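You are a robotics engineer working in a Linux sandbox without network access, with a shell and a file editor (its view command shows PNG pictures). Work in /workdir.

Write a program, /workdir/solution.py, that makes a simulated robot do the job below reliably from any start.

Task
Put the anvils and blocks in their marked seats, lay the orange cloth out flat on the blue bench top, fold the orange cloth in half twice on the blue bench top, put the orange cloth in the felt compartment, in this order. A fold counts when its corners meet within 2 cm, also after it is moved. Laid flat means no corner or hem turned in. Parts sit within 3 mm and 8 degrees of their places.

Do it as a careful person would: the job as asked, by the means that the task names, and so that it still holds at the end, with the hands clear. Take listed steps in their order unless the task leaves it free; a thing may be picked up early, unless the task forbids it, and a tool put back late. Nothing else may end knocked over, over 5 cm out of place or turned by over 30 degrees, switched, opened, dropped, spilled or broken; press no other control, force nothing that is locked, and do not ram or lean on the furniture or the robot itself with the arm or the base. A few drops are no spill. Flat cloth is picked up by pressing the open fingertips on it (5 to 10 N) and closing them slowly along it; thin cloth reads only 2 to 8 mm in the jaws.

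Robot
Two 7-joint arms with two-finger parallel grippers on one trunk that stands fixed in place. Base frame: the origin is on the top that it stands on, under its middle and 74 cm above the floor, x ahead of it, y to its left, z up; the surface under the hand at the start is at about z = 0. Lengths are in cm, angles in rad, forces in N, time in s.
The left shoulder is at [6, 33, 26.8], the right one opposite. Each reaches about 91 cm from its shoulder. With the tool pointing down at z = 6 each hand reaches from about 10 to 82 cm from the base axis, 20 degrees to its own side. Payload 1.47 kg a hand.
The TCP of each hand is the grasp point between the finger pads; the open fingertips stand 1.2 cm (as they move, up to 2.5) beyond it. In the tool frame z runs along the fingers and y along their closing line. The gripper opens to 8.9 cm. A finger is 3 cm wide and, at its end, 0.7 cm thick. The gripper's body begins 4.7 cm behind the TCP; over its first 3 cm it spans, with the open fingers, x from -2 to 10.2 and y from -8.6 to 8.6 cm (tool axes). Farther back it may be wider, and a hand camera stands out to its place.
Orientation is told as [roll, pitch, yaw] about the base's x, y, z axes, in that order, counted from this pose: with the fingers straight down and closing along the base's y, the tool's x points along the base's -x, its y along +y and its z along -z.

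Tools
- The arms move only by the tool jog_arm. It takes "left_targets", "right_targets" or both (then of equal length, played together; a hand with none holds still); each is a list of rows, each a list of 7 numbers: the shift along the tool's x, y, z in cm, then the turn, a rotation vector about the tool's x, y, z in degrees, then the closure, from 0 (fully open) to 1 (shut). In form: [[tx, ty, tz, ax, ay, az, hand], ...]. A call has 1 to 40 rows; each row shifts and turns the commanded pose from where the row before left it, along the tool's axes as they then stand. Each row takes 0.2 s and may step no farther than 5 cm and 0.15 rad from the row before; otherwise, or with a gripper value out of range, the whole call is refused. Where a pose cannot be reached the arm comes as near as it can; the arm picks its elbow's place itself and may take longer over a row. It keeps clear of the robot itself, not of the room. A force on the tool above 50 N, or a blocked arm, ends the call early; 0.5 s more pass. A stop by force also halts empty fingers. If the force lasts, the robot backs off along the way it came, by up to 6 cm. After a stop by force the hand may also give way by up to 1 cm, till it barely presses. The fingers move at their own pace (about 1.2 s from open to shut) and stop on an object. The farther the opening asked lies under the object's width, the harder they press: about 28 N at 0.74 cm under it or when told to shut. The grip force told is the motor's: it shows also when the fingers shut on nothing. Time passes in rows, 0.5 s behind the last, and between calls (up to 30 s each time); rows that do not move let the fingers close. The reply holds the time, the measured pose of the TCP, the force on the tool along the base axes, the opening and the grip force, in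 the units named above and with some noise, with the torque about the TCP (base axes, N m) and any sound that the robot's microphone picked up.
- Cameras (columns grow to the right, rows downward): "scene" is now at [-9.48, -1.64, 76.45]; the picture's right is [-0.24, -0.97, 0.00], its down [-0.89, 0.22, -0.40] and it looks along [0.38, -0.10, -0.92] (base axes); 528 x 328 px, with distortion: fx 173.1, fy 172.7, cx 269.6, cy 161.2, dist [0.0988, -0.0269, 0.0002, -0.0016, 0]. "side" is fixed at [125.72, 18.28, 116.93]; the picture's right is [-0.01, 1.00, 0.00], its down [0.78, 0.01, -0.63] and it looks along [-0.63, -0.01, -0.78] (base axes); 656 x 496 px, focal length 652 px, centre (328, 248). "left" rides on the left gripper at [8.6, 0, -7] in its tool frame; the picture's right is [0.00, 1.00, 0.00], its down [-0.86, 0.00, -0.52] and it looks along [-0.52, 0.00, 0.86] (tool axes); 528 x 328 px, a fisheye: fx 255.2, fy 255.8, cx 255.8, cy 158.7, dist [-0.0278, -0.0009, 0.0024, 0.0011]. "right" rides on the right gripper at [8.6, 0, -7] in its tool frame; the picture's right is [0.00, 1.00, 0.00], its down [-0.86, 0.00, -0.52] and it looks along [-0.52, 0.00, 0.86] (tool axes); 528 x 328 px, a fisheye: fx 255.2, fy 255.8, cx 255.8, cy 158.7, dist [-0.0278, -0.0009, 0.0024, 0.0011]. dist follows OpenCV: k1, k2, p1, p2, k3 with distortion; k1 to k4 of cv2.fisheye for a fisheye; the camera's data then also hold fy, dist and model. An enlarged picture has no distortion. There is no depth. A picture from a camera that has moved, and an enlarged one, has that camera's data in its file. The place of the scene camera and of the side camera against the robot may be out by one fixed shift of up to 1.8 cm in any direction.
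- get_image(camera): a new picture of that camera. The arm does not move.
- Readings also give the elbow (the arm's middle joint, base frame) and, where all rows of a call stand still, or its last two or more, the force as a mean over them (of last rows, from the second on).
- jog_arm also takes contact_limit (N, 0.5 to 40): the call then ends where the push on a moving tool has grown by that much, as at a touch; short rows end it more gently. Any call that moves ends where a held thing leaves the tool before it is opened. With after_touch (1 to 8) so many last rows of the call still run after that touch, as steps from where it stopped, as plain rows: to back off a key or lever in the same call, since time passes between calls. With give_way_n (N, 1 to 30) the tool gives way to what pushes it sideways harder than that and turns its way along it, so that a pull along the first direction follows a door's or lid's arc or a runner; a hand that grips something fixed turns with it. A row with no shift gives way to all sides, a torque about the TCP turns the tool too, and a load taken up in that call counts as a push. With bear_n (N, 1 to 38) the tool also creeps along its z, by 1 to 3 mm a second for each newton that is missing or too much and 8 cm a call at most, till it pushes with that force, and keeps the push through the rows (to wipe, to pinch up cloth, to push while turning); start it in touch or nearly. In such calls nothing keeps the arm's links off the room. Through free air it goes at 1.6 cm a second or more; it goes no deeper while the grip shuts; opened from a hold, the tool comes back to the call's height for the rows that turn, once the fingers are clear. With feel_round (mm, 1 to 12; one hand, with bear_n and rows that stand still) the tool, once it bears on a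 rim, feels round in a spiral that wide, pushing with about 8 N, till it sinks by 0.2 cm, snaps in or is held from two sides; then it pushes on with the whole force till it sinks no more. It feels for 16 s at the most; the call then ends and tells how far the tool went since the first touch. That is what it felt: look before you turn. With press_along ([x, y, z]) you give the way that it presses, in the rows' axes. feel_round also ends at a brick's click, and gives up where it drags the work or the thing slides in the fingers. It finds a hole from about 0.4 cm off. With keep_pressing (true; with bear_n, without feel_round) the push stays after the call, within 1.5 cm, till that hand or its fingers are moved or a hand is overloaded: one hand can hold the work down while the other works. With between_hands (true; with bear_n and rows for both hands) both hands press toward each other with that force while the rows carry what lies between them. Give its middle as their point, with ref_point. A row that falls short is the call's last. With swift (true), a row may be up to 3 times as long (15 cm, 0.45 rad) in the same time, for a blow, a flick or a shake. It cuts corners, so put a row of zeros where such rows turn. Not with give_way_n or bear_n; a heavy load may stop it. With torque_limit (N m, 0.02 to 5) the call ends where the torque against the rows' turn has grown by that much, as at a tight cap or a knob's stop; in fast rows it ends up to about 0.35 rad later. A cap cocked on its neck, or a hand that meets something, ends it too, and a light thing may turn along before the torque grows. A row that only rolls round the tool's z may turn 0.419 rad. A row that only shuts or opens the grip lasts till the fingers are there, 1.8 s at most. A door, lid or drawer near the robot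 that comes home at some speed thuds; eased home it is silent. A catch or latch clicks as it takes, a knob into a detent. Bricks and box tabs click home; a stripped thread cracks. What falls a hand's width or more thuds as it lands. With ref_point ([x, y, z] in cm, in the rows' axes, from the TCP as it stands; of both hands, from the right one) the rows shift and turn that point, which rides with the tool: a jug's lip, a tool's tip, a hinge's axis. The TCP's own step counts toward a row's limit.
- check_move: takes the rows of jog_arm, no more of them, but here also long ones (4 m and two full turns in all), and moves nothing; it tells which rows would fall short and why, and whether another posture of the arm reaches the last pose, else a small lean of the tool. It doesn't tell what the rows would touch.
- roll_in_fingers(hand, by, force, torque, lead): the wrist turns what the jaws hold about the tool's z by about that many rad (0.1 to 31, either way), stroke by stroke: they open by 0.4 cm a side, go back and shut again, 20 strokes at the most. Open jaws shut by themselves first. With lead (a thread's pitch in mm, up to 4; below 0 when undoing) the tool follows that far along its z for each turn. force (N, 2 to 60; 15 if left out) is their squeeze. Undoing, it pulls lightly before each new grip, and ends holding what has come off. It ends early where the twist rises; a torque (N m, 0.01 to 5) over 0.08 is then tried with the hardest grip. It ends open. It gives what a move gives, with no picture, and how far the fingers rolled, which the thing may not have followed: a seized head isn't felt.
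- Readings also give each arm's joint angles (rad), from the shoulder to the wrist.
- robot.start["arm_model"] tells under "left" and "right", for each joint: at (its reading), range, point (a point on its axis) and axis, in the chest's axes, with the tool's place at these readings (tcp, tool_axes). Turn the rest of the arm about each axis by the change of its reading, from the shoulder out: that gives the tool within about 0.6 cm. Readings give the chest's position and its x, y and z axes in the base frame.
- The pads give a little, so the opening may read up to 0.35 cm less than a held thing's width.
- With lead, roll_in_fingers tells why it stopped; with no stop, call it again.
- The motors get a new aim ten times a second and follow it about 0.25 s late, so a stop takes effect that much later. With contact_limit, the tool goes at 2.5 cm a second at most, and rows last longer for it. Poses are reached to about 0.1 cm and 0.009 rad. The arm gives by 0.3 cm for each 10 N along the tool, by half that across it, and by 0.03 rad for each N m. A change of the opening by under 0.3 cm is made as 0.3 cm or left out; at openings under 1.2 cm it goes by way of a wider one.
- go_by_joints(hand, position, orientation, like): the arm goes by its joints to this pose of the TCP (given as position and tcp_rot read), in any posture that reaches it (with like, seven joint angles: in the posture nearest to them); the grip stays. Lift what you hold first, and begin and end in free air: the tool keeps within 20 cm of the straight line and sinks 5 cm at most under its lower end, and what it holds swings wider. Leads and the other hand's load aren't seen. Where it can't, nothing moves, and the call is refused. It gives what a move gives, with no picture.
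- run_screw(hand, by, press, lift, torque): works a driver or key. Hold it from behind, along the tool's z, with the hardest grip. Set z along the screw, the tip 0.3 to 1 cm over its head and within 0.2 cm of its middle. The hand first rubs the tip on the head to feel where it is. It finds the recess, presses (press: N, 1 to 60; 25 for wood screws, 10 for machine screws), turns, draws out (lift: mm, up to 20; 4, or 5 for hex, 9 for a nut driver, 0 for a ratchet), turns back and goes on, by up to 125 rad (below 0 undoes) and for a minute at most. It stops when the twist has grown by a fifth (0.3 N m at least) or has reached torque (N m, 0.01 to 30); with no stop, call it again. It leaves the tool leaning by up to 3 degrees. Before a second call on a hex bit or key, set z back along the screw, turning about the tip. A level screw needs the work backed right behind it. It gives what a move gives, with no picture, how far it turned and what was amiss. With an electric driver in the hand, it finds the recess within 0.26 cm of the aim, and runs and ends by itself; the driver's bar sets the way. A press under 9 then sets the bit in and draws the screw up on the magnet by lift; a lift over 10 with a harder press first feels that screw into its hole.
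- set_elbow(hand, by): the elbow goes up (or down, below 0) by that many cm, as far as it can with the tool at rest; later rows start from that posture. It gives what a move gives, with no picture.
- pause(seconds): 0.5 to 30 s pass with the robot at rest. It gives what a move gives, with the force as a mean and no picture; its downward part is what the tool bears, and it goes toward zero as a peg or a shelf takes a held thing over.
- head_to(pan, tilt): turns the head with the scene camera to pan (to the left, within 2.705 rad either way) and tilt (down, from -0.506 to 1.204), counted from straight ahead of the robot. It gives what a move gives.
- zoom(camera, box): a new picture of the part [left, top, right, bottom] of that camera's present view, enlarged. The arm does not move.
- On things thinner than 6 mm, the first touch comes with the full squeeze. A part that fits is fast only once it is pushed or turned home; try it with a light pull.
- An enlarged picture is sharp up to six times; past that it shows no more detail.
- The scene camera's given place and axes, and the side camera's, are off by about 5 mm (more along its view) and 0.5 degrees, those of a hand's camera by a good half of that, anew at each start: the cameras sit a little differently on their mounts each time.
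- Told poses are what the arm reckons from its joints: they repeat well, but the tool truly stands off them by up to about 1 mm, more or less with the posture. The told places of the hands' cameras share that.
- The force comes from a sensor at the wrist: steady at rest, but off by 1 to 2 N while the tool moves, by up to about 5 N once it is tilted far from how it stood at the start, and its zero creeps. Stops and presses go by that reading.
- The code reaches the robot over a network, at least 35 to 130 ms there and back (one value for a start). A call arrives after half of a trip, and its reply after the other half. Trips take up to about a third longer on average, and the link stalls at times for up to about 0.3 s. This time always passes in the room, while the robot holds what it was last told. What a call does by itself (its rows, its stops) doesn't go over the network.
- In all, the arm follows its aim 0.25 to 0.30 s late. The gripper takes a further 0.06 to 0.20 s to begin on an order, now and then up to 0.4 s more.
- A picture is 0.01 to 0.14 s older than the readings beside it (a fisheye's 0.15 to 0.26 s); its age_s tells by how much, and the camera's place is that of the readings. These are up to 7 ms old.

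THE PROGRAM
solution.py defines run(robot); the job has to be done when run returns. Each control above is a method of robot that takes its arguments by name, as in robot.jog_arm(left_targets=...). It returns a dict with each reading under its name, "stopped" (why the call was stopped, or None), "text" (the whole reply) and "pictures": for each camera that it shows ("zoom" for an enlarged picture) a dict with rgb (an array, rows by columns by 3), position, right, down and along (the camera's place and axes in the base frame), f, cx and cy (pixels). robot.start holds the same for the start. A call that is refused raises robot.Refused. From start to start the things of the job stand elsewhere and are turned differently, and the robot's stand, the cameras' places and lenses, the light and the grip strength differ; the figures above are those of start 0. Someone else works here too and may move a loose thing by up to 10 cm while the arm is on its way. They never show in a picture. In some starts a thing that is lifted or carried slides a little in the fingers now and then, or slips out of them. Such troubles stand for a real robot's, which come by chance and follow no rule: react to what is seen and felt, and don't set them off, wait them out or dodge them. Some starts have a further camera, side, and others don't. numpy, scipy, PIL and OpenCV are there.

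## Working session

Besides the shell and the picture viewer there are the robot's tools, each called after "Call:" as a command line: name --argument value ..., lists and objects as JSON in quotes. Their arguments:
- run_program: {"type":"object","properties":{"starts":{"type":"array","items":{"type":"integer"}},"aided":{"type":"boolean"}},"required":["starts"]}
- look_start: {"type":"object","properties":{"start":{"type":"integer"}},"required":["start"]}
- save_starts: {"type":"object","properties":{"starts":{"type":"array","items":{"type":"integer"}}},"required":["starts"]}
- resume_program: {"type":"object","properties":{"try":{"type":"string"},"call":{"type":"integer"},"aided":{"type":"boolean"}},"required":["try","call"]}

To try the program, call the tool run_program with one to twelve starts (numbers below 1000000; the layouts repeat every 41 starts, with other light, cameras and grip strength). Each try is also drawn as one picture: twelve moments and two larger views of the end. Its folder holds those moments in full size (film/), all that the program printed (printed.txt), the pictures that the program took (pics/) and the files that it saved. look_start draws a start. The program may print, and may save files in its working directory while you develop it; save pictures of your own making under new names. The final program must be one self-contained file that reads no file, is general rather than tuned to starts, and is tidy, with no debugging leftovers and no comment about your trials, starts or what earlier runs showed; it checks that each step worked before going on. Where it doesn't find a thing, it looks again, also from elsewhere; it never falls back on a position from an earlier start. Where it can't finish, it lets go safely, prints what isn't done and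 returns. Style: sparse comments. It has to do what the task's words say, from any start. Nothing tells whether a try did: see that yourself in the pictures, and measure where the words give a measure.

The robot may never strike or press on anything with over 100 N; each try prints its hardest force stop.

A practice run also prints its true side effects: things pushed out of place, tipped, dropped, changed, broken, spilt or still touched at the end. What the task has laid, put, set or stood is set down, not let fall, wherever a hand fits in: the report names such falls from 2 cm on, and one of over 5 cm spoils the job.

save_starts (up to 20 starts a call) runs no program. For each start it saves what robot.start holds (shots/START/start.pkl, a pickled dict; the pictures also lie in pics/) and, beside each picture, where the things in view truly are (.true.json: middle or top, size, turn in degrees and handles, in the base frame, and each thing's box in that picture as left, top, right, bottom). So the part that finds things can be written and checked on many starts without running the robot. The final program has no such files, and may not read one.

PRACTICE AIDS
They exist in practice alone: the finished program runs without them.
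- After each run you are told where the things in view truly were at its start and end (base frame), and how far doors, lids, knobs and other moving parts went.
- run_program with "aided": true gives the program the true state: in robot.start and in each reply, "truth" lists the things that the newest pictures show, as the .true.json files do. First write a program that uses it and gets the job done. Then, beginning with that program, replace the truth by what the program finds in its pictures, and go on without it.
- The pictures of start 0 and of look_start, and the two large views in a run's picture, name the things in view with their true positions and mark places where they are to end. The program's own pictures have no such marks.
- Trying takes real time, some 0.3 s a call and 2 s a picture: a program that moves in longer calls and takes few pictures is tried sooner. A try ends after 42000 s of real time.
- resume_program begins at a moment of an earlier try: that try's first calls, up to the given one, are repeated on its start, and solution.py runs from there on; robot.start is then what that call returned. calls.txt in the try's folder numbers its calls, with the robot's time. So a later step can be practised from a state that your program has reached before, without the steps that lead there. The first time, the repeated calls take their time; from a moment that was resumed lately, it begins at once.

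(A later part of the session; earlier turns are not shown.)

```bash
cd /workdir; cat src/base.py src/main.py src/devhooks.py src/run_all.py src/run_cloth.py
```

```text
from itertools import combinations, product

import cv2
import numpy as np
from scipy import ndimage
from scipy.optimize import least_squares
from scipy.spatial.transform import Rotation

HANDS = ("left", "right")
OTHER = {"left": "right", "right": "left"}
SIDE = {"left": 1, "right": -1}
UP = np.array([0.0, 0.0, 1.0])
TOOL_DOWN = np.diag([-1.0, 1.0, -1.0])
CAMERA_AT = np.array([8.6, 0.0, -7.0])
CAMERA_TILT = np.radians(31.1)
FULL_OPEN = 8.9


class Trouble(Exception):
    """A step did not work out."""


def unit(v):
    v = np.asarray(v, float)
    return v / np.maximum(np.linalg.norm(v, axis=-1, keepdims=True), 1e-12)


def norm(v):
    return np.linalg.norm(v, axis=-1)


def turn(rotvec):
    return Rotation.from_rotvec(rotvec).as_matrix()


def rotvec(R):
    return Rotation.from_matrix(R).as_rotvec()


def heading(v):
    return np.arctan2(v[1], v[0])


def level(angle):
    return np.array([np.cos(angle), np.sin(angle), 0.0])


def wrap(angle):
    return (angle + np.pi) % (2 * np.pi) - np.pi


def at_height(p, z):
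    return np.array([p[0], p[1], z], float)


class Pose:
    def __init__(self, p=(0, 0, 0), R=np.eye(3)):
        self.p, self.R = np.array(p, float), np.array(R, float)

    def __call__(self, points):
        return np.asarray(points, float) @ self.R.T + self.p

    def __matmul__(self, other):
        return Pose(self(other.p), self.R @ other.R)

    def inv(self):
        return Pose(-self.R.T @ self.p, self.R.T)

    def shifted(self, by):
        return Pose(self.p + by, self.R)


def tip_reach(width):
    """How far the fingertips stand beyond the TCP; they swing on 5.5 cm links."""
    return np.sqrt(5.5 ** 2 - (3.55 - (FULL_OPEN - width) / 2) ** 2) - 3.0


def tool_axes(yaw, lean=(0, 0, 0)):
    """Tool turned by yaw, with its fingers leaning from straight down toward the level vector lean (rad)."""
    return turn(np.cross(lean, UP)) @ turn(UP * yaw) @ TOOL_DOWN


def tool_yaw(R):
    return np.arctan2(-R[1, 0] - R[0, 1], R[1, 1] - R[0, 0])


def tool_lean(R):
    return unit(at_height(R[:, 2], 0)) * (np.pi - tilt_of(R))


def tilt_of(R):
    return np.arccos(np.clip(R[2, 2], -1, 1))


class View:
    """A picture with its camera."""

    def __init__(self, picture, mount=Pose(), fingers=()):
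        self.rgb, self.fingers, self.tone = picture["rgb"], fingers, None
        axes = np.array([picture["right"], picture["down"], picture["along"]], float).T
        self.told = Pose(picture["position"], Rotation.from_matrix(axes).as_matrix())
        self.pose = self.told @ mount
        self.f = np.array([picture["f"], picture.get("fy", picture["f"])], float)
        self.centre = np.array([picture["cx"], picture["cy"]], float)
        self.size = np.array(self.rgb.shape[1::-1])
        self.lens = None
        if picture.get("model"):
            k = picture["dist"]
            if picture["model"] == "fisheye":
                a = np.linspace(0, 1.5, 400)
                self.lens = np.tan(a), a * (1 + k[0] * a ** 2 + k[1] * a ** 4 + k[2] * a ** 6 + k[3] * a ** 8)
            else:
                r = np.linspace(0, 1.9, 400)
                self.lens = r, np.maximum.accumulate(r * (1 + k[0] * r ** 2 + k[1] * r ** 4 + k[4] * r ** 6))

    def project(self, points):
        q = (np.asarray(points, float) - self.pose.p) @ self.pose.R
        xy = q[..., :2] / np.maximum(q[..., 2:], 1e-3)
        if self.lens:
            r = np.maximum(norm(xy), 1e-9)
            xy = xy * (np.interp(r, *self.lens, right=50) / r)[..., None]
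        return xy * self.f + self.centre

    def rays(self, pixels):
        xy = (np.asarray(pixels, float) - self.centre) / self.f
        if self.lens:
            r = np.maximum(norm(xy), 1e-9)
            xy = xy * (np.interp(r, *self.lens[::-1]) / r)[..., None]
        return unit(np.concatenate([xy, np.ones_like(xy[..., :1])], -1) @ self.pose.R.T)

    def on_level(self, pixels, z):
        d = self.rays(pixels)
        return self.pose.p + d * (z - self.pose.p[2]) / np.minimum(d[..., 2:], -1e-3)

    def inside(self, pixels, margin=0):
        return np.all((pixels >= margin) & (pixels <= self.size - 1 - margin), -1)


class Rig:
    """The two arms and their cameras, moved by poses in the base frame."""

    def __init__(self, robot):
        self.robot = robot
        self.state = dict(robot.start)
        self.opening = {h: self.width(h) if self.state[h + "_finger_force"] < 5 else 0.0 for h in HANDS}
        self.mount = {h: Pose() for h in (*HANDS, "scene", "side")}
        self.shoulder = {"left": np.array([6, 33, 26.8]), "right": np.array([6, -33, 26.8])}
        self.lens = {}

    def note(self, reply):
        self.state.update(reply)
        return reply

    def pose(self, hand):
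        R = Rotation.from_euler("xyz", self.state[hand + "_tcp_rot"]).as_matrix() @ TOOL_DOWN
        return Pose(self.state[hand + "_position"], R)

    def width(self, hand):
        return self.state[hand + "_width"]

    def force(self, hand):
        return np.array(self.state[hand + "_ft_force"], float)

    def fingers(self):
        return [solid.placed(self.pose(h)) for h in HANDS for solid in gripper_solids(self.width(h))]

    def last_joint(self, hand):
        return self.state[hand + "_joint angles"][6] * SIDE[hand]

    def wrist_turn(self, hand, pose):
        """The tool's yaw counted from the middle of the last joint's range."""
        return wrap(tool_yaw(pose.R) - heading(pose([0, 0, -25]) - self.shoulder[hand]) - np.pi)

    def path(self, hand, goals, step, swing, counts=None):
        """Poses from the present one through the goals, never turning the wrist through its stop."""
        start = self.pose(hand)
        twist = self.last_joint(hand) + wrap(self.wrist_turn(hand, start) - self.last_joint(hand))
        legs = []
        for i, goal in enumerate(goals):
            yaw0, lean0, lean1 = tool_yaw(start.R), tool_lean(start.R), tool_lean(goal.R)
            spin = wrap(tool_yaw(goal.R) - yaw0)
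            change = self.wrist_turn(hand, goal) - twist
            if abs(spin) > 0.3 or norm(goal.p - start.p) > 15:
                spin = change + wrap(spin - change)
            twist += spin + wrap(change - spin)
            n = counts[i] if counts else int(max(1, np.ceil(norm(goal.p - start.p) / step),
                                                 np.ceil(np.hypot(spin, 1.3 * norm(lean1 - lean0)) / swing)))
            legs.append([Pose(start.p + (goal.p - start.p) * s, tool_axes(yaw0 + spin * s, lean0 + (lean1 - lean0) * s))
                         for s in np.arange(1, n + 1) / n])
            start = goal
        return legs

    def rows(self, start, poses, openings):
        out = []
        for pose, opening in zip(poses, openings):
            step = start.inv() @ pose
            closure = float(np.clip(1 - opening / FULL_OPEN, 0, 1))
            out.append([*step.p.tolist(), *np.degrees(rotvec(step.R)).tolist(), closure])
            start = pose
        return out

    def jog(self, rows, **options):
        for i in range(0, len(next(iter(rows.values()))), 40):
            reply = self.note(self.robot.jog_arm(**{h + "_targets": r[i:i + 40] for h, r in rows.items()}, **options))
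            debug("jog", {h: self.pose(h).p for h in rows}, (reply["stopped"] or "")[:90], [l[:300] for l in reply["text"].split("\n") if "out of reach" in l] or "")
            if reply["stopped"] or "out of reach" in reply["text"]:
                return False
        return True

    def move(self, goals, opening=None, step=4.0, swing=0.125, rest=0, **options):
        """Take each hand in goals through its poses, together; tells whether they came through."""
        goals = {h: [g] if isinstance(g, Pose) else list(g) for h, g in goals.items()}
        counts = np.max([[len(leg) for leg in self.path(h, g, step, swing)] for h, g in goals.items()], 0).tolist()
        rows = {}
        for h, g in goals.items():
            poses = sum(self.path(h, g, step, swing, counts), []) + g[-1:] * rest
            self.opening[h] = self.opening[h] if opening is None else opening
            rows[h] = self.rows(self.pose(h), poses, [self.opening[h]] * len(poses))
        return self.jog(rows, **options)

    def stroke(self, shifts, openings, **options):
        """Shift the hands from where they were last sent, a row for each shift, so that a push is kept up."""
        rows = {}
        for h, way in shifts.items():
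            rows[h] = self.rows(self.pose(h), [self.pose(h).shifted(by) for by in way], openings)
            self.opening[h] = openings[-1]
        return self.jog(rows, **options)

    def route(self, hand, goal, height=16.0):
        """Up, across and down to the goal."""
        ends = self.pose(hand), goal
        return [Pose(at_height(end.p, max(end.p[2], height)), end.R) for end in ends] + [goal]

    def travel(self, hand, goal, opening=None):
        if self.move({hand: self.route(hand, goal)}, opening, rest=2):
            return
        if not self.state["stopped"]:
            self.unbend(hand)
        if not self.move({hand: self.route(hand, goal, 22)}, opening, rest=2):
            raise Trouble(f"the {hand} hand was stopped on its way")

    def repose(self, hand, pose):
        """Go to the pose by the joints, into the posture with the elbow up."""
        like = [-SIDE[hand] * heading(pose.p - self.shoulder[hand]), 0.3, 0, 2, 0, 1.2, SIDE[hand] * self.wrist_turn(hand, pose)]
        try:
            self.note(self.robot.go_by_joints(hand=hand, position=pose.p.tolist(), like=list(map(float, like)),
                                              orientation=Rotation.from_matrix(pose.R @ TOOL_DOWN).as_euler("xyz").tolist()))
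            debug("reposed", hand, self.state[hand + "_joint angles"], self.state["stopped"])
        except self.robot.Refused as refusal:
            print(refusal)

    def unbend(self, hand):
        """Bring an arm that has run out of reach back to an easy place."""
        out = at_height(self.pose(hand).p - self.shoulder[hand], 0)
        self.repose(hand, Pose(self.shoulder[hand] + unit(out) * np.clip(norm(out) - 10, 30, 50), tool_axes(heading(out) + np.pi)))

    def park(self, hand):
        outward = 0.7 * SIDE[hand]
        place = self.shoulder[hand] + 30 * level(outward) + 2 * UP
        if norm(self.pose(hand).p - place) > 3:
            self.travel(hand, Pose(place, tool_axes(outward + np.pi + np.clip(self.last_joint(hand), -2.4, 2.4))))

    def reaches(self, hand, goals):
        poses = sum(self.path(hand, goals, 12.0, 0.5), [])
        try:
            reply = self.robot.check_move(**{hand + "_targets": self.rows(self.pose(hand), poses, [4.0] * len(poses))})
        except self.robot.Refused as refusal:
            debug("refused", str(refusal))
            return False
        debug("check", reply["text"][:300])
        return "fall short" not in reply["text"]

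    def grip(self, hand, opening, rows=1, rest=0):
        openings = np.linspace(self.opening[hand], opening, rows + 1)[1:].tolist() + [opening] * rest
        return self.stroke({hand: np.zeros((len(openings), 3))}, openings)

    def picture(self, camera):
        picture = self.note(self.robot.get_image(camera=camera))["pictures"][camera]
        view = View(picture, self.mount[camera], self.fingers())
        if camera in HANDS:
            self.lens[camera] = View(picture)
            self.lens[camera].pose = self.pose(camera).inv() @ view.told
        return view

    def close_up(self, hand, point, radius):
        """An enlarged picture of a ball round the point."""
        if hand not in self.lens:
            self.picture(hand)
        lens = self.lens[hand]
        q = self.pose(hand).inv()(point)
        half = min(lens.f[0] * np.arctan(radius / norm(q - lens.pose.p)), lens.size[1] / 2 - 1)
        middle = np.clip(lens.project(q), half, lens.size - 1 - half)
        box = np.round([*(middle - half), *(middle + half)]).astype(int).tolist()
        picture = self.note(self.robot.zoom(camera=hand, box=box))["pictures"]["zoom"]
        return View(picture, self.mount[hand], self.fingers())


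def camera_pose(target, distance, yaw, slant=0.0):
    """Tool pose whose camera looks at target, heading yaw, slant rad up from straight down."""
    R = tool_axes(yaw, level(yaw) * (slant - CAMERA_TILT))
    sight = level(yaw) * np.sin(slant) - UP * np.cos(slant)
    return Pose(np.asarray(target) - sight * distance - R @ CAMERA_AT, R)


def tips_at(point, R, width=0.0):
    return Pose(np.asarray(point) - R[:, 2] * tip_reach(width), R)


CLOTH_STEPS = ["laying the cloth out flat", "folding it twice", "putting it in the felt compartment"]


def stand_clear(rig):
    """Set down whatever is still held, open the hands and park them."""
    for hand in HANDS:
        try:
            if rig.state[hand + "_finger_force"] > 5:
                tool = rig.pose(hand)
                rig.move({hand: Pose(at_height(tool.p, min(tool.p[2], 4)), tool.R)}, step=0.5, contact_limit=5)
                rig.grip(hand, rig.width(hand) + 1.5, rows=4, rest=2)
            rig.park(hand)
        except (Trouble, rig.robot.Refused) as trouble:
            print(trouble)


def run(robot):
    rig, folding, undone = Rig(robot), None, ["seating the anvils and blocks"] + CLOTH_STEPS
    debug("begin", rig)
    try:
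        site = Site(rig)
        Seating(site).run()
        undone = CLOTH_STEPS
        folding = Folding(site)
        folding.run()
        print("The parts are seated and the folded cloth is in the felt compartment.")
    except Exception as trouble:
        debug("CRASH", traceback.format_exc()[-900:])
        print(f"Stopped: {trouble}. Not done: {', '.join(undone[folding.steps_done if folding else 0:])}.")
    stand_clear(rig)
    debug("ACT", "DONE", fold_error(15))


import pickle, time, traceback
np.set_printoptions(precision=2, suppress=True, linewidth=250)
DEV = dict(t0=time.time(), n=0, rig=None, limit=1500, log=open("log.txt", "w"))
TN = {'flat anvil': 'flat anvil', 'vee anvil': 'vee anvil', 'steel block': 'steel hardness block', 'brass block': 'brass hardness block'}


def plain(x):
    if isinstance(x, View):
        return dict(kind="view", rgb=x.rgb, told=plain(x.told), pose=plain(x.pose), f=x.f, centre=x.centre, lens=x.lens,
                    fingers=[(s.half, plain(s.pose), s.round) for s in x.fingers])
    if isinstance(x, Pose):
        return dict(kind="pose", p=x.p, R=x.R)
    if isinstance(x, dict):
        return {k: plain(v) for k, v in x.items()}
    if isinstance(x, (list, tuple)):
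        return [plain(v) for v in x]
    return x


def truth(name):
    for t in DEV["rig"].state.get("truth") or []:
        if t["name"] == TN.get(name, name):
            return t


def keep(tag, **items):
    DEV["n"] += 1
    rig = DEV["rig"]
    items.update(truth=rig.state.get("truth"), tools={h: rig.pose(h) for h in HANDS})
    pickle.dump(plain(items), open(f"d{DEV['n']:03d}_{tag.replace(' ', '_')}.pkl", "wb"))
    return f"#{DEV['n']}"


def debug(tag, *a):
    if tag == "begin":
        DEV.update(rig=a[0], t0=time.time())
        return
    if tag == "note":
        a[0].note = a[1:]
        return
    if tag == "open corner":
        job, corner, outward = a
        rig = job.rig
        debug("hand", dict(keep=1, view=rig.close_up("right", corner, 6)), cloth_truth(job), fold_error(15))
        return
    if tag == "found":
        job, views = a
        a = [keep(tag, views=views, parts=job.parts, case=job.site.case)]
        a += [(n[:3], job.site.case.inv()(p.p), round(np.degrees(tilt_of(p.R)))) for n, p in job.parts.items()]
    elif tag == "peek":
        a = [keep(tag, view=peek(a[0], a[1])), *a[2:], cloth_truth(a[0])]
    elif len(a) == 5 and isinstance(a[1], View):
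        name, view, before, after, agreement = a
        t = truth(name)
        a = [keep(tag, name=name, view=view, before=before, after=after), name, "shift", after.p - before.p,
             "turn", np.degrees(rotvec(after.R @ before.R.T)), agreement]
        if t and tag != "seat row":
            a += ["seen-true", after.p - t["centre"], "tilt", np.degrees(tilt_of(after.R)), t["tilt"], "yaw", t["yaw"]]
    elif a and isinstance(a[0], dict) and a[0].pop("keep", 0):
        a = [keep(tag, **a[0]), *a[1:]]
    sim = DEV["rig"].state.get("time", 0) if DEV["rig"] else 0
    text = " ".join(f"{x:.2f}" if isinstance(x, float) else str(x) for x in a).replace("array", "").replace("\n", " | ")
    print(f"[{sim:.0f} {time.time() - DEV['t0']:.0f}] {tag}: {text}", file=DEV["log"], flush=True)
    if time.time() - DEV["t0"] > DEV["limit"]:
        DEV["limit"] = 1e9
        raise OutOfTime()


class OutOfTime(BaseException):
    pass


def start_number(robot):
    return {(36.9, 28.0, 36.0): 0, (38.7, 25.4, 28.2): 1, (41.9, 19.7, 29.9): 2, (44.3, 29.9, 25.5): 3, (35.0, 30.2, 35.0): 4, (42.1, 32.0, 29.1): 5, (32.9, 21.2, 36.1): 6, (42.1, 33.0, 25.8): 7, (38.8, 25.3, 30.4): 8, (47.7, 39.8, 27.7): 9, (37.1, 27.6, 36.2): 10, (39.1, 24.6, 32.8): 11, (39.8, 23.7, 29.6): 12, (37.8, 26.8, 30.9): 13, (50.3, 32.8, 28.1): 14, (44.3, 29.8, 31.8): 15, (39.1, 24.7, 28.7): 16, (37.3, 27.4, 30.6): 17, (37.9, 26.5, 32.2): 18, (42.1, 32.8, 27.7): 19, (51.4, 42.1, 31.3): 20, (43.1, 35.1, 28.6): 21, (42.6, 18.0, 28.6): 22, (39.9, 33.6, 29.7): 23, (41.9, 27.6, 28.2): 24, (39.2, 30.9, 27.6): 25, (36.4, 28.4, 31.4): 26, (41.1, 34.0, 28.0): 27, (49.8, 37.1, 35.6): 28, (50.0, 35.0, 30.5): 29}.get(tuple(round(float(x), 1) for x in robot.start["left_position"]), -1)


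def cloth_truth(job):
    t = truth("orange cloth")
    return t and (np.round(job.site.case.inv()(t["own_corners"]), 1).tolist(), t["top_z"], t.get("lies_open"))


def fold_error(length):
    t = truth("orange cloth")
    if not t:
        return None
    c = np.array(t["own_corners"])
    d = norm(c[:, None] - c)
    return "ERR", round(float(d.max() if length < 20 else min(max(d[0, 1], d[2, 3]), max(d[0, 3], d[1, 2]))), 2)


def peek(job, point):
    rig = job.rig
    camera = "side" if "side" in rig.robot.start["pictures"] else "scene"
    wide = View(rig.robot.start["pictures"][camera])
    point = at_height(point, point[2] * 0.55)
    half = wide.f[0] * 21 / norm(point - wide.pose.p)
    m = np.clip(wide.project(point), half, wide.size - 1 - half)
    reply = rig.note(rig.robot.zoom(camera=camera, box=np.round([*(m - half), *(m + half)]).astype(int).tolist()))
    return View(reply["pictures"]["zoom"])


whole_job, _apart = run, Folding.corners_apart


def corners_apart(self, stacks):
    apart, t = _apart(self, stacks), truth("orange cloth")
    if t:
        c = np.array(t["own_corners"])
        near = {h: c[norm(c - s[0]) < 10] for h, s in stacks.items()}
        true = [h for h, n in near.items() if (norm(n[:, None] - n).max() > 2 if len(n) else h in apart and not DEV.get("again"))]
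        DEV["again"] = bool(true) and not DEV.get("again")
        debug("GATE", apart, true)
        return true
    return apart


Folding.corners_apart = corners_apart


def run(robot):
    DEV["limit"] = 10500
    try:
        whole_job(robot)
    except OutOfTime:
        debug("CRASH", "OutOfTime")


whole_job, _apart = run, Folding.corners_apart
Seating.run = Seating.take_in = lambda *a: None


def corners_apart(self, stacks):
    apart, t = _apart(self, stacks), truth("orange cloth")
    if t:
        c = np.array(t["own_corners"])
        near = {h: c[norm(c - s[0]) < 10] for h, s in stacks.items()}
        true = [h for h, n in near.items() if (norm(n[:, None] - n).max() > 2 if len(n) else h in apart and not DEV.get("again"))]
        DEV["again"] = bool(true) and not DEV.get("again")
        debug("GATE", apart, true)
        return true
    return apart


Folding.corners_apart = corners_apart


def run(robot):
    DEV["limit"] = 5000
    try:
        whole_job(robot)
    except OutOfTime:
        debug("CRASH", "OutOfTime")
```

```bash
cd /workdir; cat src/cloth.py
```

```text
CLOTH_SIDE, LAYER = 31.2, 0.11
GAPE, FINGER_IN, ON_HEM = 4.1, 1.7, 1.1
PATIENCE = 1500


def cloth_mask(view, site):
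    """The cloth's pixels; against the wood of the case only its full colour tells it apart."""
    tones, pixels = colours(view.rgb), pixel_grid(view.size)[::2, ::2]
    ground = view.on_level(pixels, 0)
    felt = np.all([np.abs(site.case.inv()(view.on_level(pixels, z)) - FELT)[..., :2] < FELT_HALF - 0.3 for z in (FELT[2], CASE_TOP)], (0, 3))
    wood, near = (mask.repeat(2, 0).repeat(2, 1) for mask in
                  (hidden(CASE.placed(site.case), view.pose.p, ground, 0.8) & ~felt, site.bench.depth(ground) > -60))
    plain = is_orange(view.rgb) & near & ~wood
    hue, saturation, value = np.median(tones[:, plain], 1) if plain.sum() > 3000 else (27, 0.72, 0.9)
    full = (np.abs(tones[0] - hue) < 5) & (tones[1] > 0.86 * saturation) & (tones[2] > 0.6 * value) & near
    return ndimage.binary_opening(plain | ndimage.binary_opening(full, np.ones((7, 7))), iterations=2)


class Outline:
    """The cloth's outline on the bench, anticlockwise in even steps; its marks are where it bends."""

    STEP = 0.25

    def __init__(self, view, pixels, z):
        points = view.on_level(pixels, z) * [1, 1, 0]
        if cv2.contourArea(np.float32(points[:, :2]), True) < 0:
            points = points[::-1]
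        points = ndimage.gaussian_filter1d(points, 1.5, 0, mode="wrap")
        way = np.cumsum(norm(points - np.roll(points, 1, 0)))
        steps = np.arange(0, way[-1], self.STEP)
        self.points = np.array([np.interp(steps, way, c, period=way[-1]) for c in points.T]).T
        self.view, self.z = view, z
        self.share, self.middle = area(self.points) / CLOTH_SIDE ** 2, (self.points.min(0) + self.points.max(0)) / 2
        ahead, behind = np.roll(self.points, -8, 0) - self.points, self.points - np.roll(self.points, 8, 0)
        bend = wrap(heading(ahead.T) - heading(behind.T))
        self.marks = np.flatnonzero((bend == ndimage.maximum_filter1d(bend, 21, mode="wrap")) & (bend > 0.3))
        self.corners = max(combinations(self.marks, 4), key=lambda four: area(self.at(four)), default=(0, 1, 2, 3))
        self.sides = list(zip(self.corners, np.roll(self.corners, -1)))

    def at(self, marks):
        return self.points[np.asarray(marks) % len(self.points)]

    def depth(self, point):
        return cv2.pointPolygonTest(np.float32(self.points[:, :2]), (float(point[0]), float(point[1])), True)

    def edges(self, mark, near=3, far=20):
        """The directions in which the outline leaves a mark, ahead and behind."""
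        return unit(self.at([mark + far, mark - far]) - self.at([mark + near, mark - near]))

    def angle(self, mark, near=3, far=20):
        ahead, behind = self.edges(mark, near, far)
        return (heading(behind) - heading(ahead)) % (2 * np.pi)

    def shading(self, mark):
        """How unevenly the cloth is lit just inside a mark."""
        patch = self.at(mark) + (pixel_grid([30, 30]) * 0.1 + 0.6) @ self.edges(mark, 1, 14) + UP * self.z
        tone = np.log(blur(sample(self.view.rgb, self.view.project(patch)).mean(-1), 1.5) + 5)
        return np.hypot(*np.gradient(tone, 0.1)).mean()

    def neatness(self, mark):
        """The log odds that a mark is one of the cloth's own corners, lying flat."""
        bluntness = max(self.angle(mark, 0, 5) - 1.85, 0)
        return 1.8 - 3.8 * bluntness - 2 * abs(self.angle(mark, 2, 12) - np.pi / 2) - 4 * self.shading(mark)

    def length(self, first, last):
        return norm(self.at(last) - self.at(first))

    def facing(self, first, last):
        return unit(np.cross(self.at(last) - self.at(first), UP))

    def stretch(self, first, last):
        return self.at(first + np.arange((last - first) % len(self.points) + 1))

    def waviness(self, first, last):
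        return np.abs((self.stretch(first, last) - self.at(first)) @ self.facing(first, last)).max()

    def is_rectangle(self, long, short, tolerance):
        lengths = sorted(self.length(*side) for side in self.sides)
        return (np.abs(np.subtract(lengths, [short, short, long, long])).max() < tolerance
                and max(self.waviness(*side) for side in self.sides) < tolerance)

    def faulty_corners(self, bluntest):
        """Those corners of the best fitting square that the cloth does not fill, each with its diagonal and what is cut off."""
        yaw = np.angle(sum(np.exp(4j * heading(self.facing(*side))) for side in self.sides)) / 4
        ways, points, faults = np.array([level(yaw + k * np.pi / 2) for k in range(4)]), self.points - self.middle, []
        for pair in zip(ways, np.roll(ways, 1, 0)):
            corner, diagonal = np.percentile(points @ np.transpose(pair), 86, 0) @ pair, unit(sum(pair))
            mark = (points @ diagonal).argmax()
            cut = (corner - points[mark]) @ diagonal
            if cut > 1.4 or self.angle(mark, 0, 8) > bluntest:
                faults.append((self.middle + corner, diagonal, cut))
        return faults

    def is_flat(self, bluntest):
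        return self.share > 0.95 and self.is_rectangle(CLOTH_SIDE - 0.4, CLOTH_SIDE - 0.4, 1.4) and not self.faulty_corners(bluntest)


def upright_reach(height):
    return np.sqrt(62.5 ** 2 - height ** 2) + 7.4


def lean_to_reach(shoulder, tips, stretch=0.0):
    """How far, and which way, the fingers must lean outward to get to a place."""
    out = at_height(tips - shoulder, 0)
    return unit(out) * max(norm(out) - upright_reach(tips[2]) - stretch, 0) / 26


def hands_apart(tools, shoulders):
    balls, radii = np.array([[0, 0, -11], [0, 0, -22], [8, 0, -10]]), np.array([5.5, 5.0, 2.9])
    gaps = norm(tools["left"](balls)[:, None] - tools["right"](balls)) - radii - radii[:, None]
    forearms = [norm((np.linspace(tools[h].p, shoulders[h], 30) - tools[OTHER[h]](balls[1]))[:, :2]).min() for h in HANDS]
    return gaps.min() > 0.5 and min(forearms) > 10.5


def glide(waypoints, pace=3.4):
    """Stations along the waypoints, smoothed over the time of one swing of the hanging cloth."""
    way = np.r_[0, np.cumsum(norm(np.diff(waypoints, axis=0) * [1, 1, 1, 28, 3]) + 1e-6)]
    steps = np.clip(np.arange(-2, way[-1] // pace + 5) * way[-1] / (way[-1] // pace + 1), 0, way[-1])
    return np.array([np.convolve(np.interp(steps, way, c), np.ones(4) / 4, "valid") for c in np.transpose(waypoints)]).T


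class Hold:
    """One pinch, or two side by side, that move as one.

    A pinch is given by its mouth, where the inner finger stands, and the way from there to the outer finger.
    A station is the mouths' middle, the heading of that way, and how much each hand is still turned to its own.
    """

    def __init__(self, rig, pinches, cameras, gape, sweep=1):
        self.rig, self.hands, self.gape, self.sweep = rig, list(pinches), gape, sweep
        self.depth, self.pinching = gape + ON_HEM, self.hands
        middle, outward = np.mean(list(pinches.values()), 0)
        half = pinches[self.hands[0]][0] - middle
        line = half if len(pinches) == 2 else np.cross(UP, outward)
        self.side = np.sign(np.cross(outward, line)[2])
        self.span, self.ground = 2 * norm(half), middle[2]
        self.station = np.array([*middle, heading(line) - self.side * np.pi / 2, 1])
        self.yaws = {h: -camera * self.side * np.pi / 2 for h, camera in zip(pinches, cameras)}
        self.skews = {h: wrap(heading(way) - self.station[3]) for h, (_, way) in pinches.items()}
        self.rise, self.descent, self.idle, self.neat, self.trusts = [], [], {}, False, {}

    def widen(self, by):
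        self.gape, self.depth = self.gape + by, self.depth + by
        self.station[:3] -= by * level(self.station[3])

    def at(self, point, z, outward=None):
        spin = 0 if outward is None else wrap(heading(outward) - self.station[3])
        return np.array([*at_height(point, z), self.station[3] + spin, 0])

    def mouth(self, hand, station):
        return station[:3] + level(station[3] + self.side * np.pi / 2) * SIDE[hand] * self.span / 2

    def tools(self, station):
        tools = {}
        for h in self.hands:
            tips, yaw = self.mouth(h, station), station[3] + station[4] * self.skews[h] + self.yaws[h]
            tools[h] = tips_at(tips, tool_axes(yaw, lean_to_reach(self.rig.shoulder[h], tips)))
        return tools

    def jaws(self, hand, width):
        """The tool at the present station with both fingertips down; for reach it may only lean sideways."""
        facing = self.station[3] + self.station[4] * self.skews[hand]
        mouth, outward, sideways = self.mouth(hand, self.station), level(facing), level(facing + np.pi / 2)
        need = max((lean_to_reach(self.rig.shoulder[hand], mouth + outward * by, 0.7) for by in (0, self.sweep * self.gape / 2)), key=norm)
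        roll = np.clip(need @ need / (need @ sideways + 1e-9), -0.6, 0.6)
        tips = mouth + outward * self.sweep * width / 2 + UP * 1.4 * abs(roll)
        return tips_at(tips, tool_axes(facing + self.yaws[hand], sideways * roll), width)

    def hang(self, top):
        shares = [[0, 0, 0.1, 0, 0], [0.1, 0.1, 0.35, 0.1, 0.3], [0.75, 0.75, 1, 0.9, 1], [1] * 5]
        self.rise = list(self.station + (top - self.station) * shares)
        return self

    def lay(self, end, forward, drop, travel):
        """Plan to hang the cloth up, drop long, and to draw it out over travel to the end."""
        steep = min(drop - 6, travel - 11)
        self.descent = [self.at(end - forward * left, z, forward) for left, z in ((steep + 4, steep + 3), (3, 3), (0, 2.5))]
        return self.hang(self.at(end - forward * travel, drop + 4.5, forward))

    def feasible(self, obstacles):
        rig, stations = self.rig, glide([self.station, *self.rise, *self.descent], 6)
        path = [{h: self.jaws(h, self.gape) for h in self.hands}] + [self.tools(s) for s in stations]
        for h, tool in path[0].items():
            twists = np.unwrap([rig.wrist_turn(h, tools[h]) for tools in path])
            leans = [norm(tool_lean(tools[h].R)) for tools in path]
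            nearest = min(norm((tools[h].p - rig.shoulder[h])[:2]) for tools in path)
            if np.abs(twists).max() > (2.8 if self.span > 16 else 3.45 if self.span else 2.97) or leans[0] > 0.36 or max(leans) > 0.7 or nearest < 25.5:
                debug("no", h, np.abs(twists).max(), leans[0], max(leans), nearest)
                return False
            if gap(obstacles, tool(gripper_points(self.gape)) + UP * 0.8) < 0.5:
                debug("no", h, "gap")
                return False
        return len(self.hands) == 1 or all(hands_apart(tools, rig.shoulder) for tools in path)


class ClothWork:
    """Looking at the cloth, pinching it, carrying it and setting it down."""

    def __init__(self, site):
        self.site, self.rig = site, site.rig
        self.along, self.across = site.case.R[:, 0], site.case.R[:, 1]
        self.obstacles = CASE.placed(site.case) + ROBOT_FEET
        shoulder = site.case.inv()(self.rig.shoulder["right"])
        self.middle = site.case([max(shoulder[0] + 55.5, 17) + CLOTH_SIDE / 2, shoulder[1] + 7, 0])
        self.last_seen, self.missed = self.place(6, -5), []
        self.brink = self.find_brink(self.look_from_above(self.place(0, -20), 20), -5)
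        debug("brink", self.brink, site.case.inv()(self.middle))

    def place(self, along, across):
        return self.middle + along * self.along + across * self.across

    def way(self, degrees):
        return level(heading(self.along) + np.radians(degrees))

    def look_from_above(self, middle, radius):
        rig, height = self.rig, min(1.6 * radius + 6, 45)
        out = at_height(middle + (0.3 * height - 6.5) * self.across - rig.shoulder["left"], 0)
        over = at_height(rig.shoulder["left"] + unit(out) * np.clip(norm(out), 22, upright_reach(height)), height)
        aside = self.site.case([-8 if norm(middle - self.site.case.p) < 16 else 4, -19, 21])
        goals = {"left": Pose(over, tool_axes(heading(-self.across))), "right": Pose(aside, tool_axes(heading(self.way(225))))}
        if not rig.move({h: rig.route(h, goal, 10) for h, goal in goals.items()}, FULL_OPEN, step=4.8, swing=0.14, rest=2):
            for hand in HANDS[::-1]:
                rig.travel(hand, goals[hand])
        for hand, swivel in zip(HANDS, (1.5, 0.4)):
            if abs(rig.state[hand + "_joint angles"][2]) > swivel:
                rig.repose(hand, goals[hand])
        return rig.close_up("left", at_height(middle, 0), radius)

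    def find_brink(self, view, spot):
        """How far across the bench its free edge lies: at the first marked change of colour, going outward."""
        offsets = np.arange(-17, -40, -0.05)
        strip = self.place(spot + np.arange(-7, 12, 0.5)[:, None], offsets[:, None, None])
        pixels = view.project(strip)
        clear = view.inside(pixels) & (sample(blur(cloth_mask(view, self.site), 2), pixels) < 0.01)
        clear &= ~hidden(view.fingers, view.pose.p, strip, 0.4)
        tones = np.log(sample(blur(view.rgb, 1), pixels) + 10)
        steps = np.where(clear[4:] & clear[:-4], norm(tones[4:] - tones[:-4]), 0)
        steps = np.percentile(ndimage.gaussian_filter1d(steps, 3, 0), 60, 1)
        marked = (steps == ndimage.maximum_filter1d(steps, 21)) & (steps > np.clip(0.3 * steps.max(), 0.035, 0.055))
        if not marked.any():
            raise Trouble("the bench's edge was not found")
        debug("steps", steps[marked].round(3), np.median(steps))
        return offsets[marked.argmax() + 2]

    def look(self, radius=25, z=0.2):
        """The cloth's whole outline, looked for first where it was left."""
        spots = [self.last_seen, self.place(12, -8), self.site.case(FELT), self.place(5, 18), self.place(28, 5)]
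        for _ in range(8):
            if not spots:
                break
            view = self.look_from_above(spots.pop(0), radius)
            found = blobs(cloth_mask(view, self.site))
            outline = found and Outline(view, found[0], z)
            if outline and outline.share > 0.04:
                debug("look", dict(keep=1, view=view, outline=outline.points, case=self.site.case, z=z), outline.share * 973.44, np.array([(outline.length(*s), outline.waviness(*s), outline.angle(s[0], 0, 8)) for s in outline.sides]).T.round(1).tolist(), cloth_truth(self))
                self.last_seen = outline.middle
                if in_sight(view, outline.points + UP * z, 4).mean() > 0.995:
                    return outline
                spots.insert(0, outline.middle)
            radius = 29
        raise Trouble("the cloth was not found")

    def first_feasible(self, holds):
        for hold in holds:
            if sum(norm(hold.station[:3] - place) < 1.5 for place in self.missed) < 2 and hold.feasible(self.obstacles):
                return hold

    def touch_down(self, hold, width, routes):
        """Follow the routes down until the fingertips just bear."""
        rig = self.rig
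        hold.idle = {h: rig.force(h)[2] for h in routes}
        if not rig.move(routes, width, step=4.8, swing=0.14, rest=2):
            raise Trouble("the fingers did not get down to the bench")
        for _ in range(3):
            light = [h for h in routes if rig.force(h)[2] - hold.idle[h] < 1]
            if light:
                rig.stroke({h: [UP * -0.18] * 3 for h in light}, [width] * 3)
        debug("down", {h: (rig.force(h), np.array(rig.state[h + "_wrist_torque"]) @ rig.pose(h).R) for h in routes}, list(hold.idle.values()))

    def press_on(self, hold, width, run_up=0.0):
        """Set the fingertips on the cloth; gliding in over a run-up lays a curled edge down outward."""
        slope = (3, 1), (1.6, 1), (0.9, 0.95), (0.6, 0.7), (0.45, 0.35), (0.3, 0.05), (-0.06, 0)
        ways = {h: [hold.jaws(h, width).shifted(UP * z - share * run_up * level(hold.station[3])) for z, share in slope] for h in hold.pinching}
        self.touch_down(hold, width, {h: self.rig.route(h, way[0], 11) + way[1:] for h, way in ways.items()})

    def pat(self, hand, spot, outward, run_up):
        """Press a raised corner flat with the shut fingers."""
        rig = self.rig
        holds = [Hold(rig, {hand: (spot, outward)}, [camera], 0) for camera in (1, -1)]
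        hold = self.first_feasible(sorted(holds, key=lambda h: abs(rig.wrist_turn(hand, h.jaws(hand, 0)) - rig.last_joint(hand))))
        if hold:
            debug("ACT", "i", self.site.case.inv()(spot))
            self.press_on(hold, 0, run_up)
            self.knead(hold, [0] * 10, 5, {hand: np.outer([0] * 7 + [0.6, 2, 5], UP)})

    def knead(self, hold, widths, force, shifts=None):
        """Work the jaws under a steady push while each inner fingertip keeps its place, but for the shifts."""
        rig, ways = self.rig, {}
        for h in hold.pinching:
            start = hold.jaws(h, rig.opening[h]).p + UP * 0.05 * (force + hold.idle[h] - rig.force(h)[2])
            ways[h] = np.array([hold.jaws(h, width).p - start for width in widths]) + (shifts[h] if shifts else 0)
        rig.stroke(ways, list(widths))

    def pinch(self, hold, thickest=2.0, thinnest=0.0):
        """Press the open fingertips on the cloth and close them along it, so that it rises between them in a ridge.

        A ridge that stands across the jaws, or lacks a layer, is let out and made again, of another size.
        """
        rig, hands = self.rig, hold.pinching
        self.missed.append(hold.station[:3].copy())
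        for wider in (0.6, -1.0, None):
            self.press_on(hold, hold.gape, 1.3 * hold.neat)
            self.knead(hold, np.r_[np.linspace(hold.gape, 0, int(2 * hold.gape) + 1), 0, 0], 9)
            debug("closed", hold.gape, [(rig.width(h), float(rig.force(h)[2])) for h in hands])
            if max(map(rig.width, hands)) < thickest or not wider:
                rig.stroke(dict.fromkeys(hands, np.outer([0.4, 1.0, 1.7], UP)), [0] * 3)
                hold.station[2] += 1.2
                debug("pinched", [rig.width(h) for h in hands], [round(float(norm(tool_lean(rig.pose(h).R))), 2) for h in hands])
                if min(map(rig.width, hands)) > max(thinnest if wider else 0, 1.1 * LAYER):
                    self.missed = []
                    return
                self.land(hold, 0)
                wider = thinnest and wider
            self.unpinch(hold, hold.gape)
            if not wider:
                raise Trouble("the fingers did not catch the cloth")
            hold.widen(wider)

    def unpinch(self, hold, width):
        """Open under a push, which draws the pinched ridge flat again."""
        lifts = np.outer([0] * 9 + [0.6, 2, 4], UP)
        self.knead(hold, np.r_[0, np.linspace(1.2, width, 6), [width] * 5], 5, dict.fromkeys(hold.pinching, lifts))

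    def holds(self, hand):
        return self.rig.opening[hand] == 0 and self.rig.width(hand) > 0.6 * LAYER

    def follow(self, hold, stations, **options):
        path = [hold.tools(s) for s in stations]
        arrived = self.rig.move({h: [tools[h] for tools in path] for h in hold.hands}, step=4.9, swing=0.145, **options)
        hold.station = stations[-1 if arrived else np.argmin([norm(tools["left"].p - self.rig.pose("left").p) for tools in path])]
        return arrived

    def carry(self, hold, waypoints, pace=3.4, **options):
        if not self.follow(hold, glide([hold.station, *waypoints], pace), **options) or not all(map(self.holds, hold.hands)):
            debug("lost", hold.station, [self.rig.width(h) for h in hold.hands])
            self.put_down(hold)
            raise Trouble("the cloth did not stay in the fingers")
        debug("peek", self, hold.station[:3], [self.rig.width(h) for h in hold.hands])

    def put_down(self, hold):
        """Lower what is still held onto the free part of the bench."""
        if any(map(self.holds, hold.hands)):
            spot, height = hold.station[:3], hold.station[2]
            if height > 13 or any(gap(self.obstacles, tool(gripper_points(6))) < 1 for tool in hold.tools(hold.at(spot, 1.5)).values()):
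                spot = self.place(0, 10)
            self.follow(hold, glide([hold.station, hold.at(spot, min(height, 12)), hold.at(spot, 1.5)]))
        self.last_seen = hold.station[:3]

    def land(self, hold, back=0.6):
        """Set the pinches down a little backward, so that the edge before them lies outward."""
        way = UP * (hold.station[2] - hold.ground) + back * level(hold.station[3])
        hold.station = hold.station - np.r_[way, 0, 0]
        self.touch_down(hold, 0, {h: [hold.jaws(h, 0).shifted(way * s - UP * 0.03) for s in (0.75, 0.45, 0.2, 0)] for h in hold.pinching})

    def let_go(self):
        """Open the shut hands and draw them back; one that is pitched over rises as its lower finger comes down."""
        widths, back = np.array([1.5, 3, 4.5, 6, 6, 6, 6, 6]), np.array([0, 0, 0, 0, 0, 0, 1, 3])
        axes = {h: self.rig.pose(h).R for h in HANDS if self.rig.opening[h] == 0}
        if axes:
            self.rig.stroke({h: np.outer(widths * (0.02 + abs(R[2, 1]) / 2), UP) - np.outer(back, R[:, 2]) for h, R in axes.items()}, list(widths))
```

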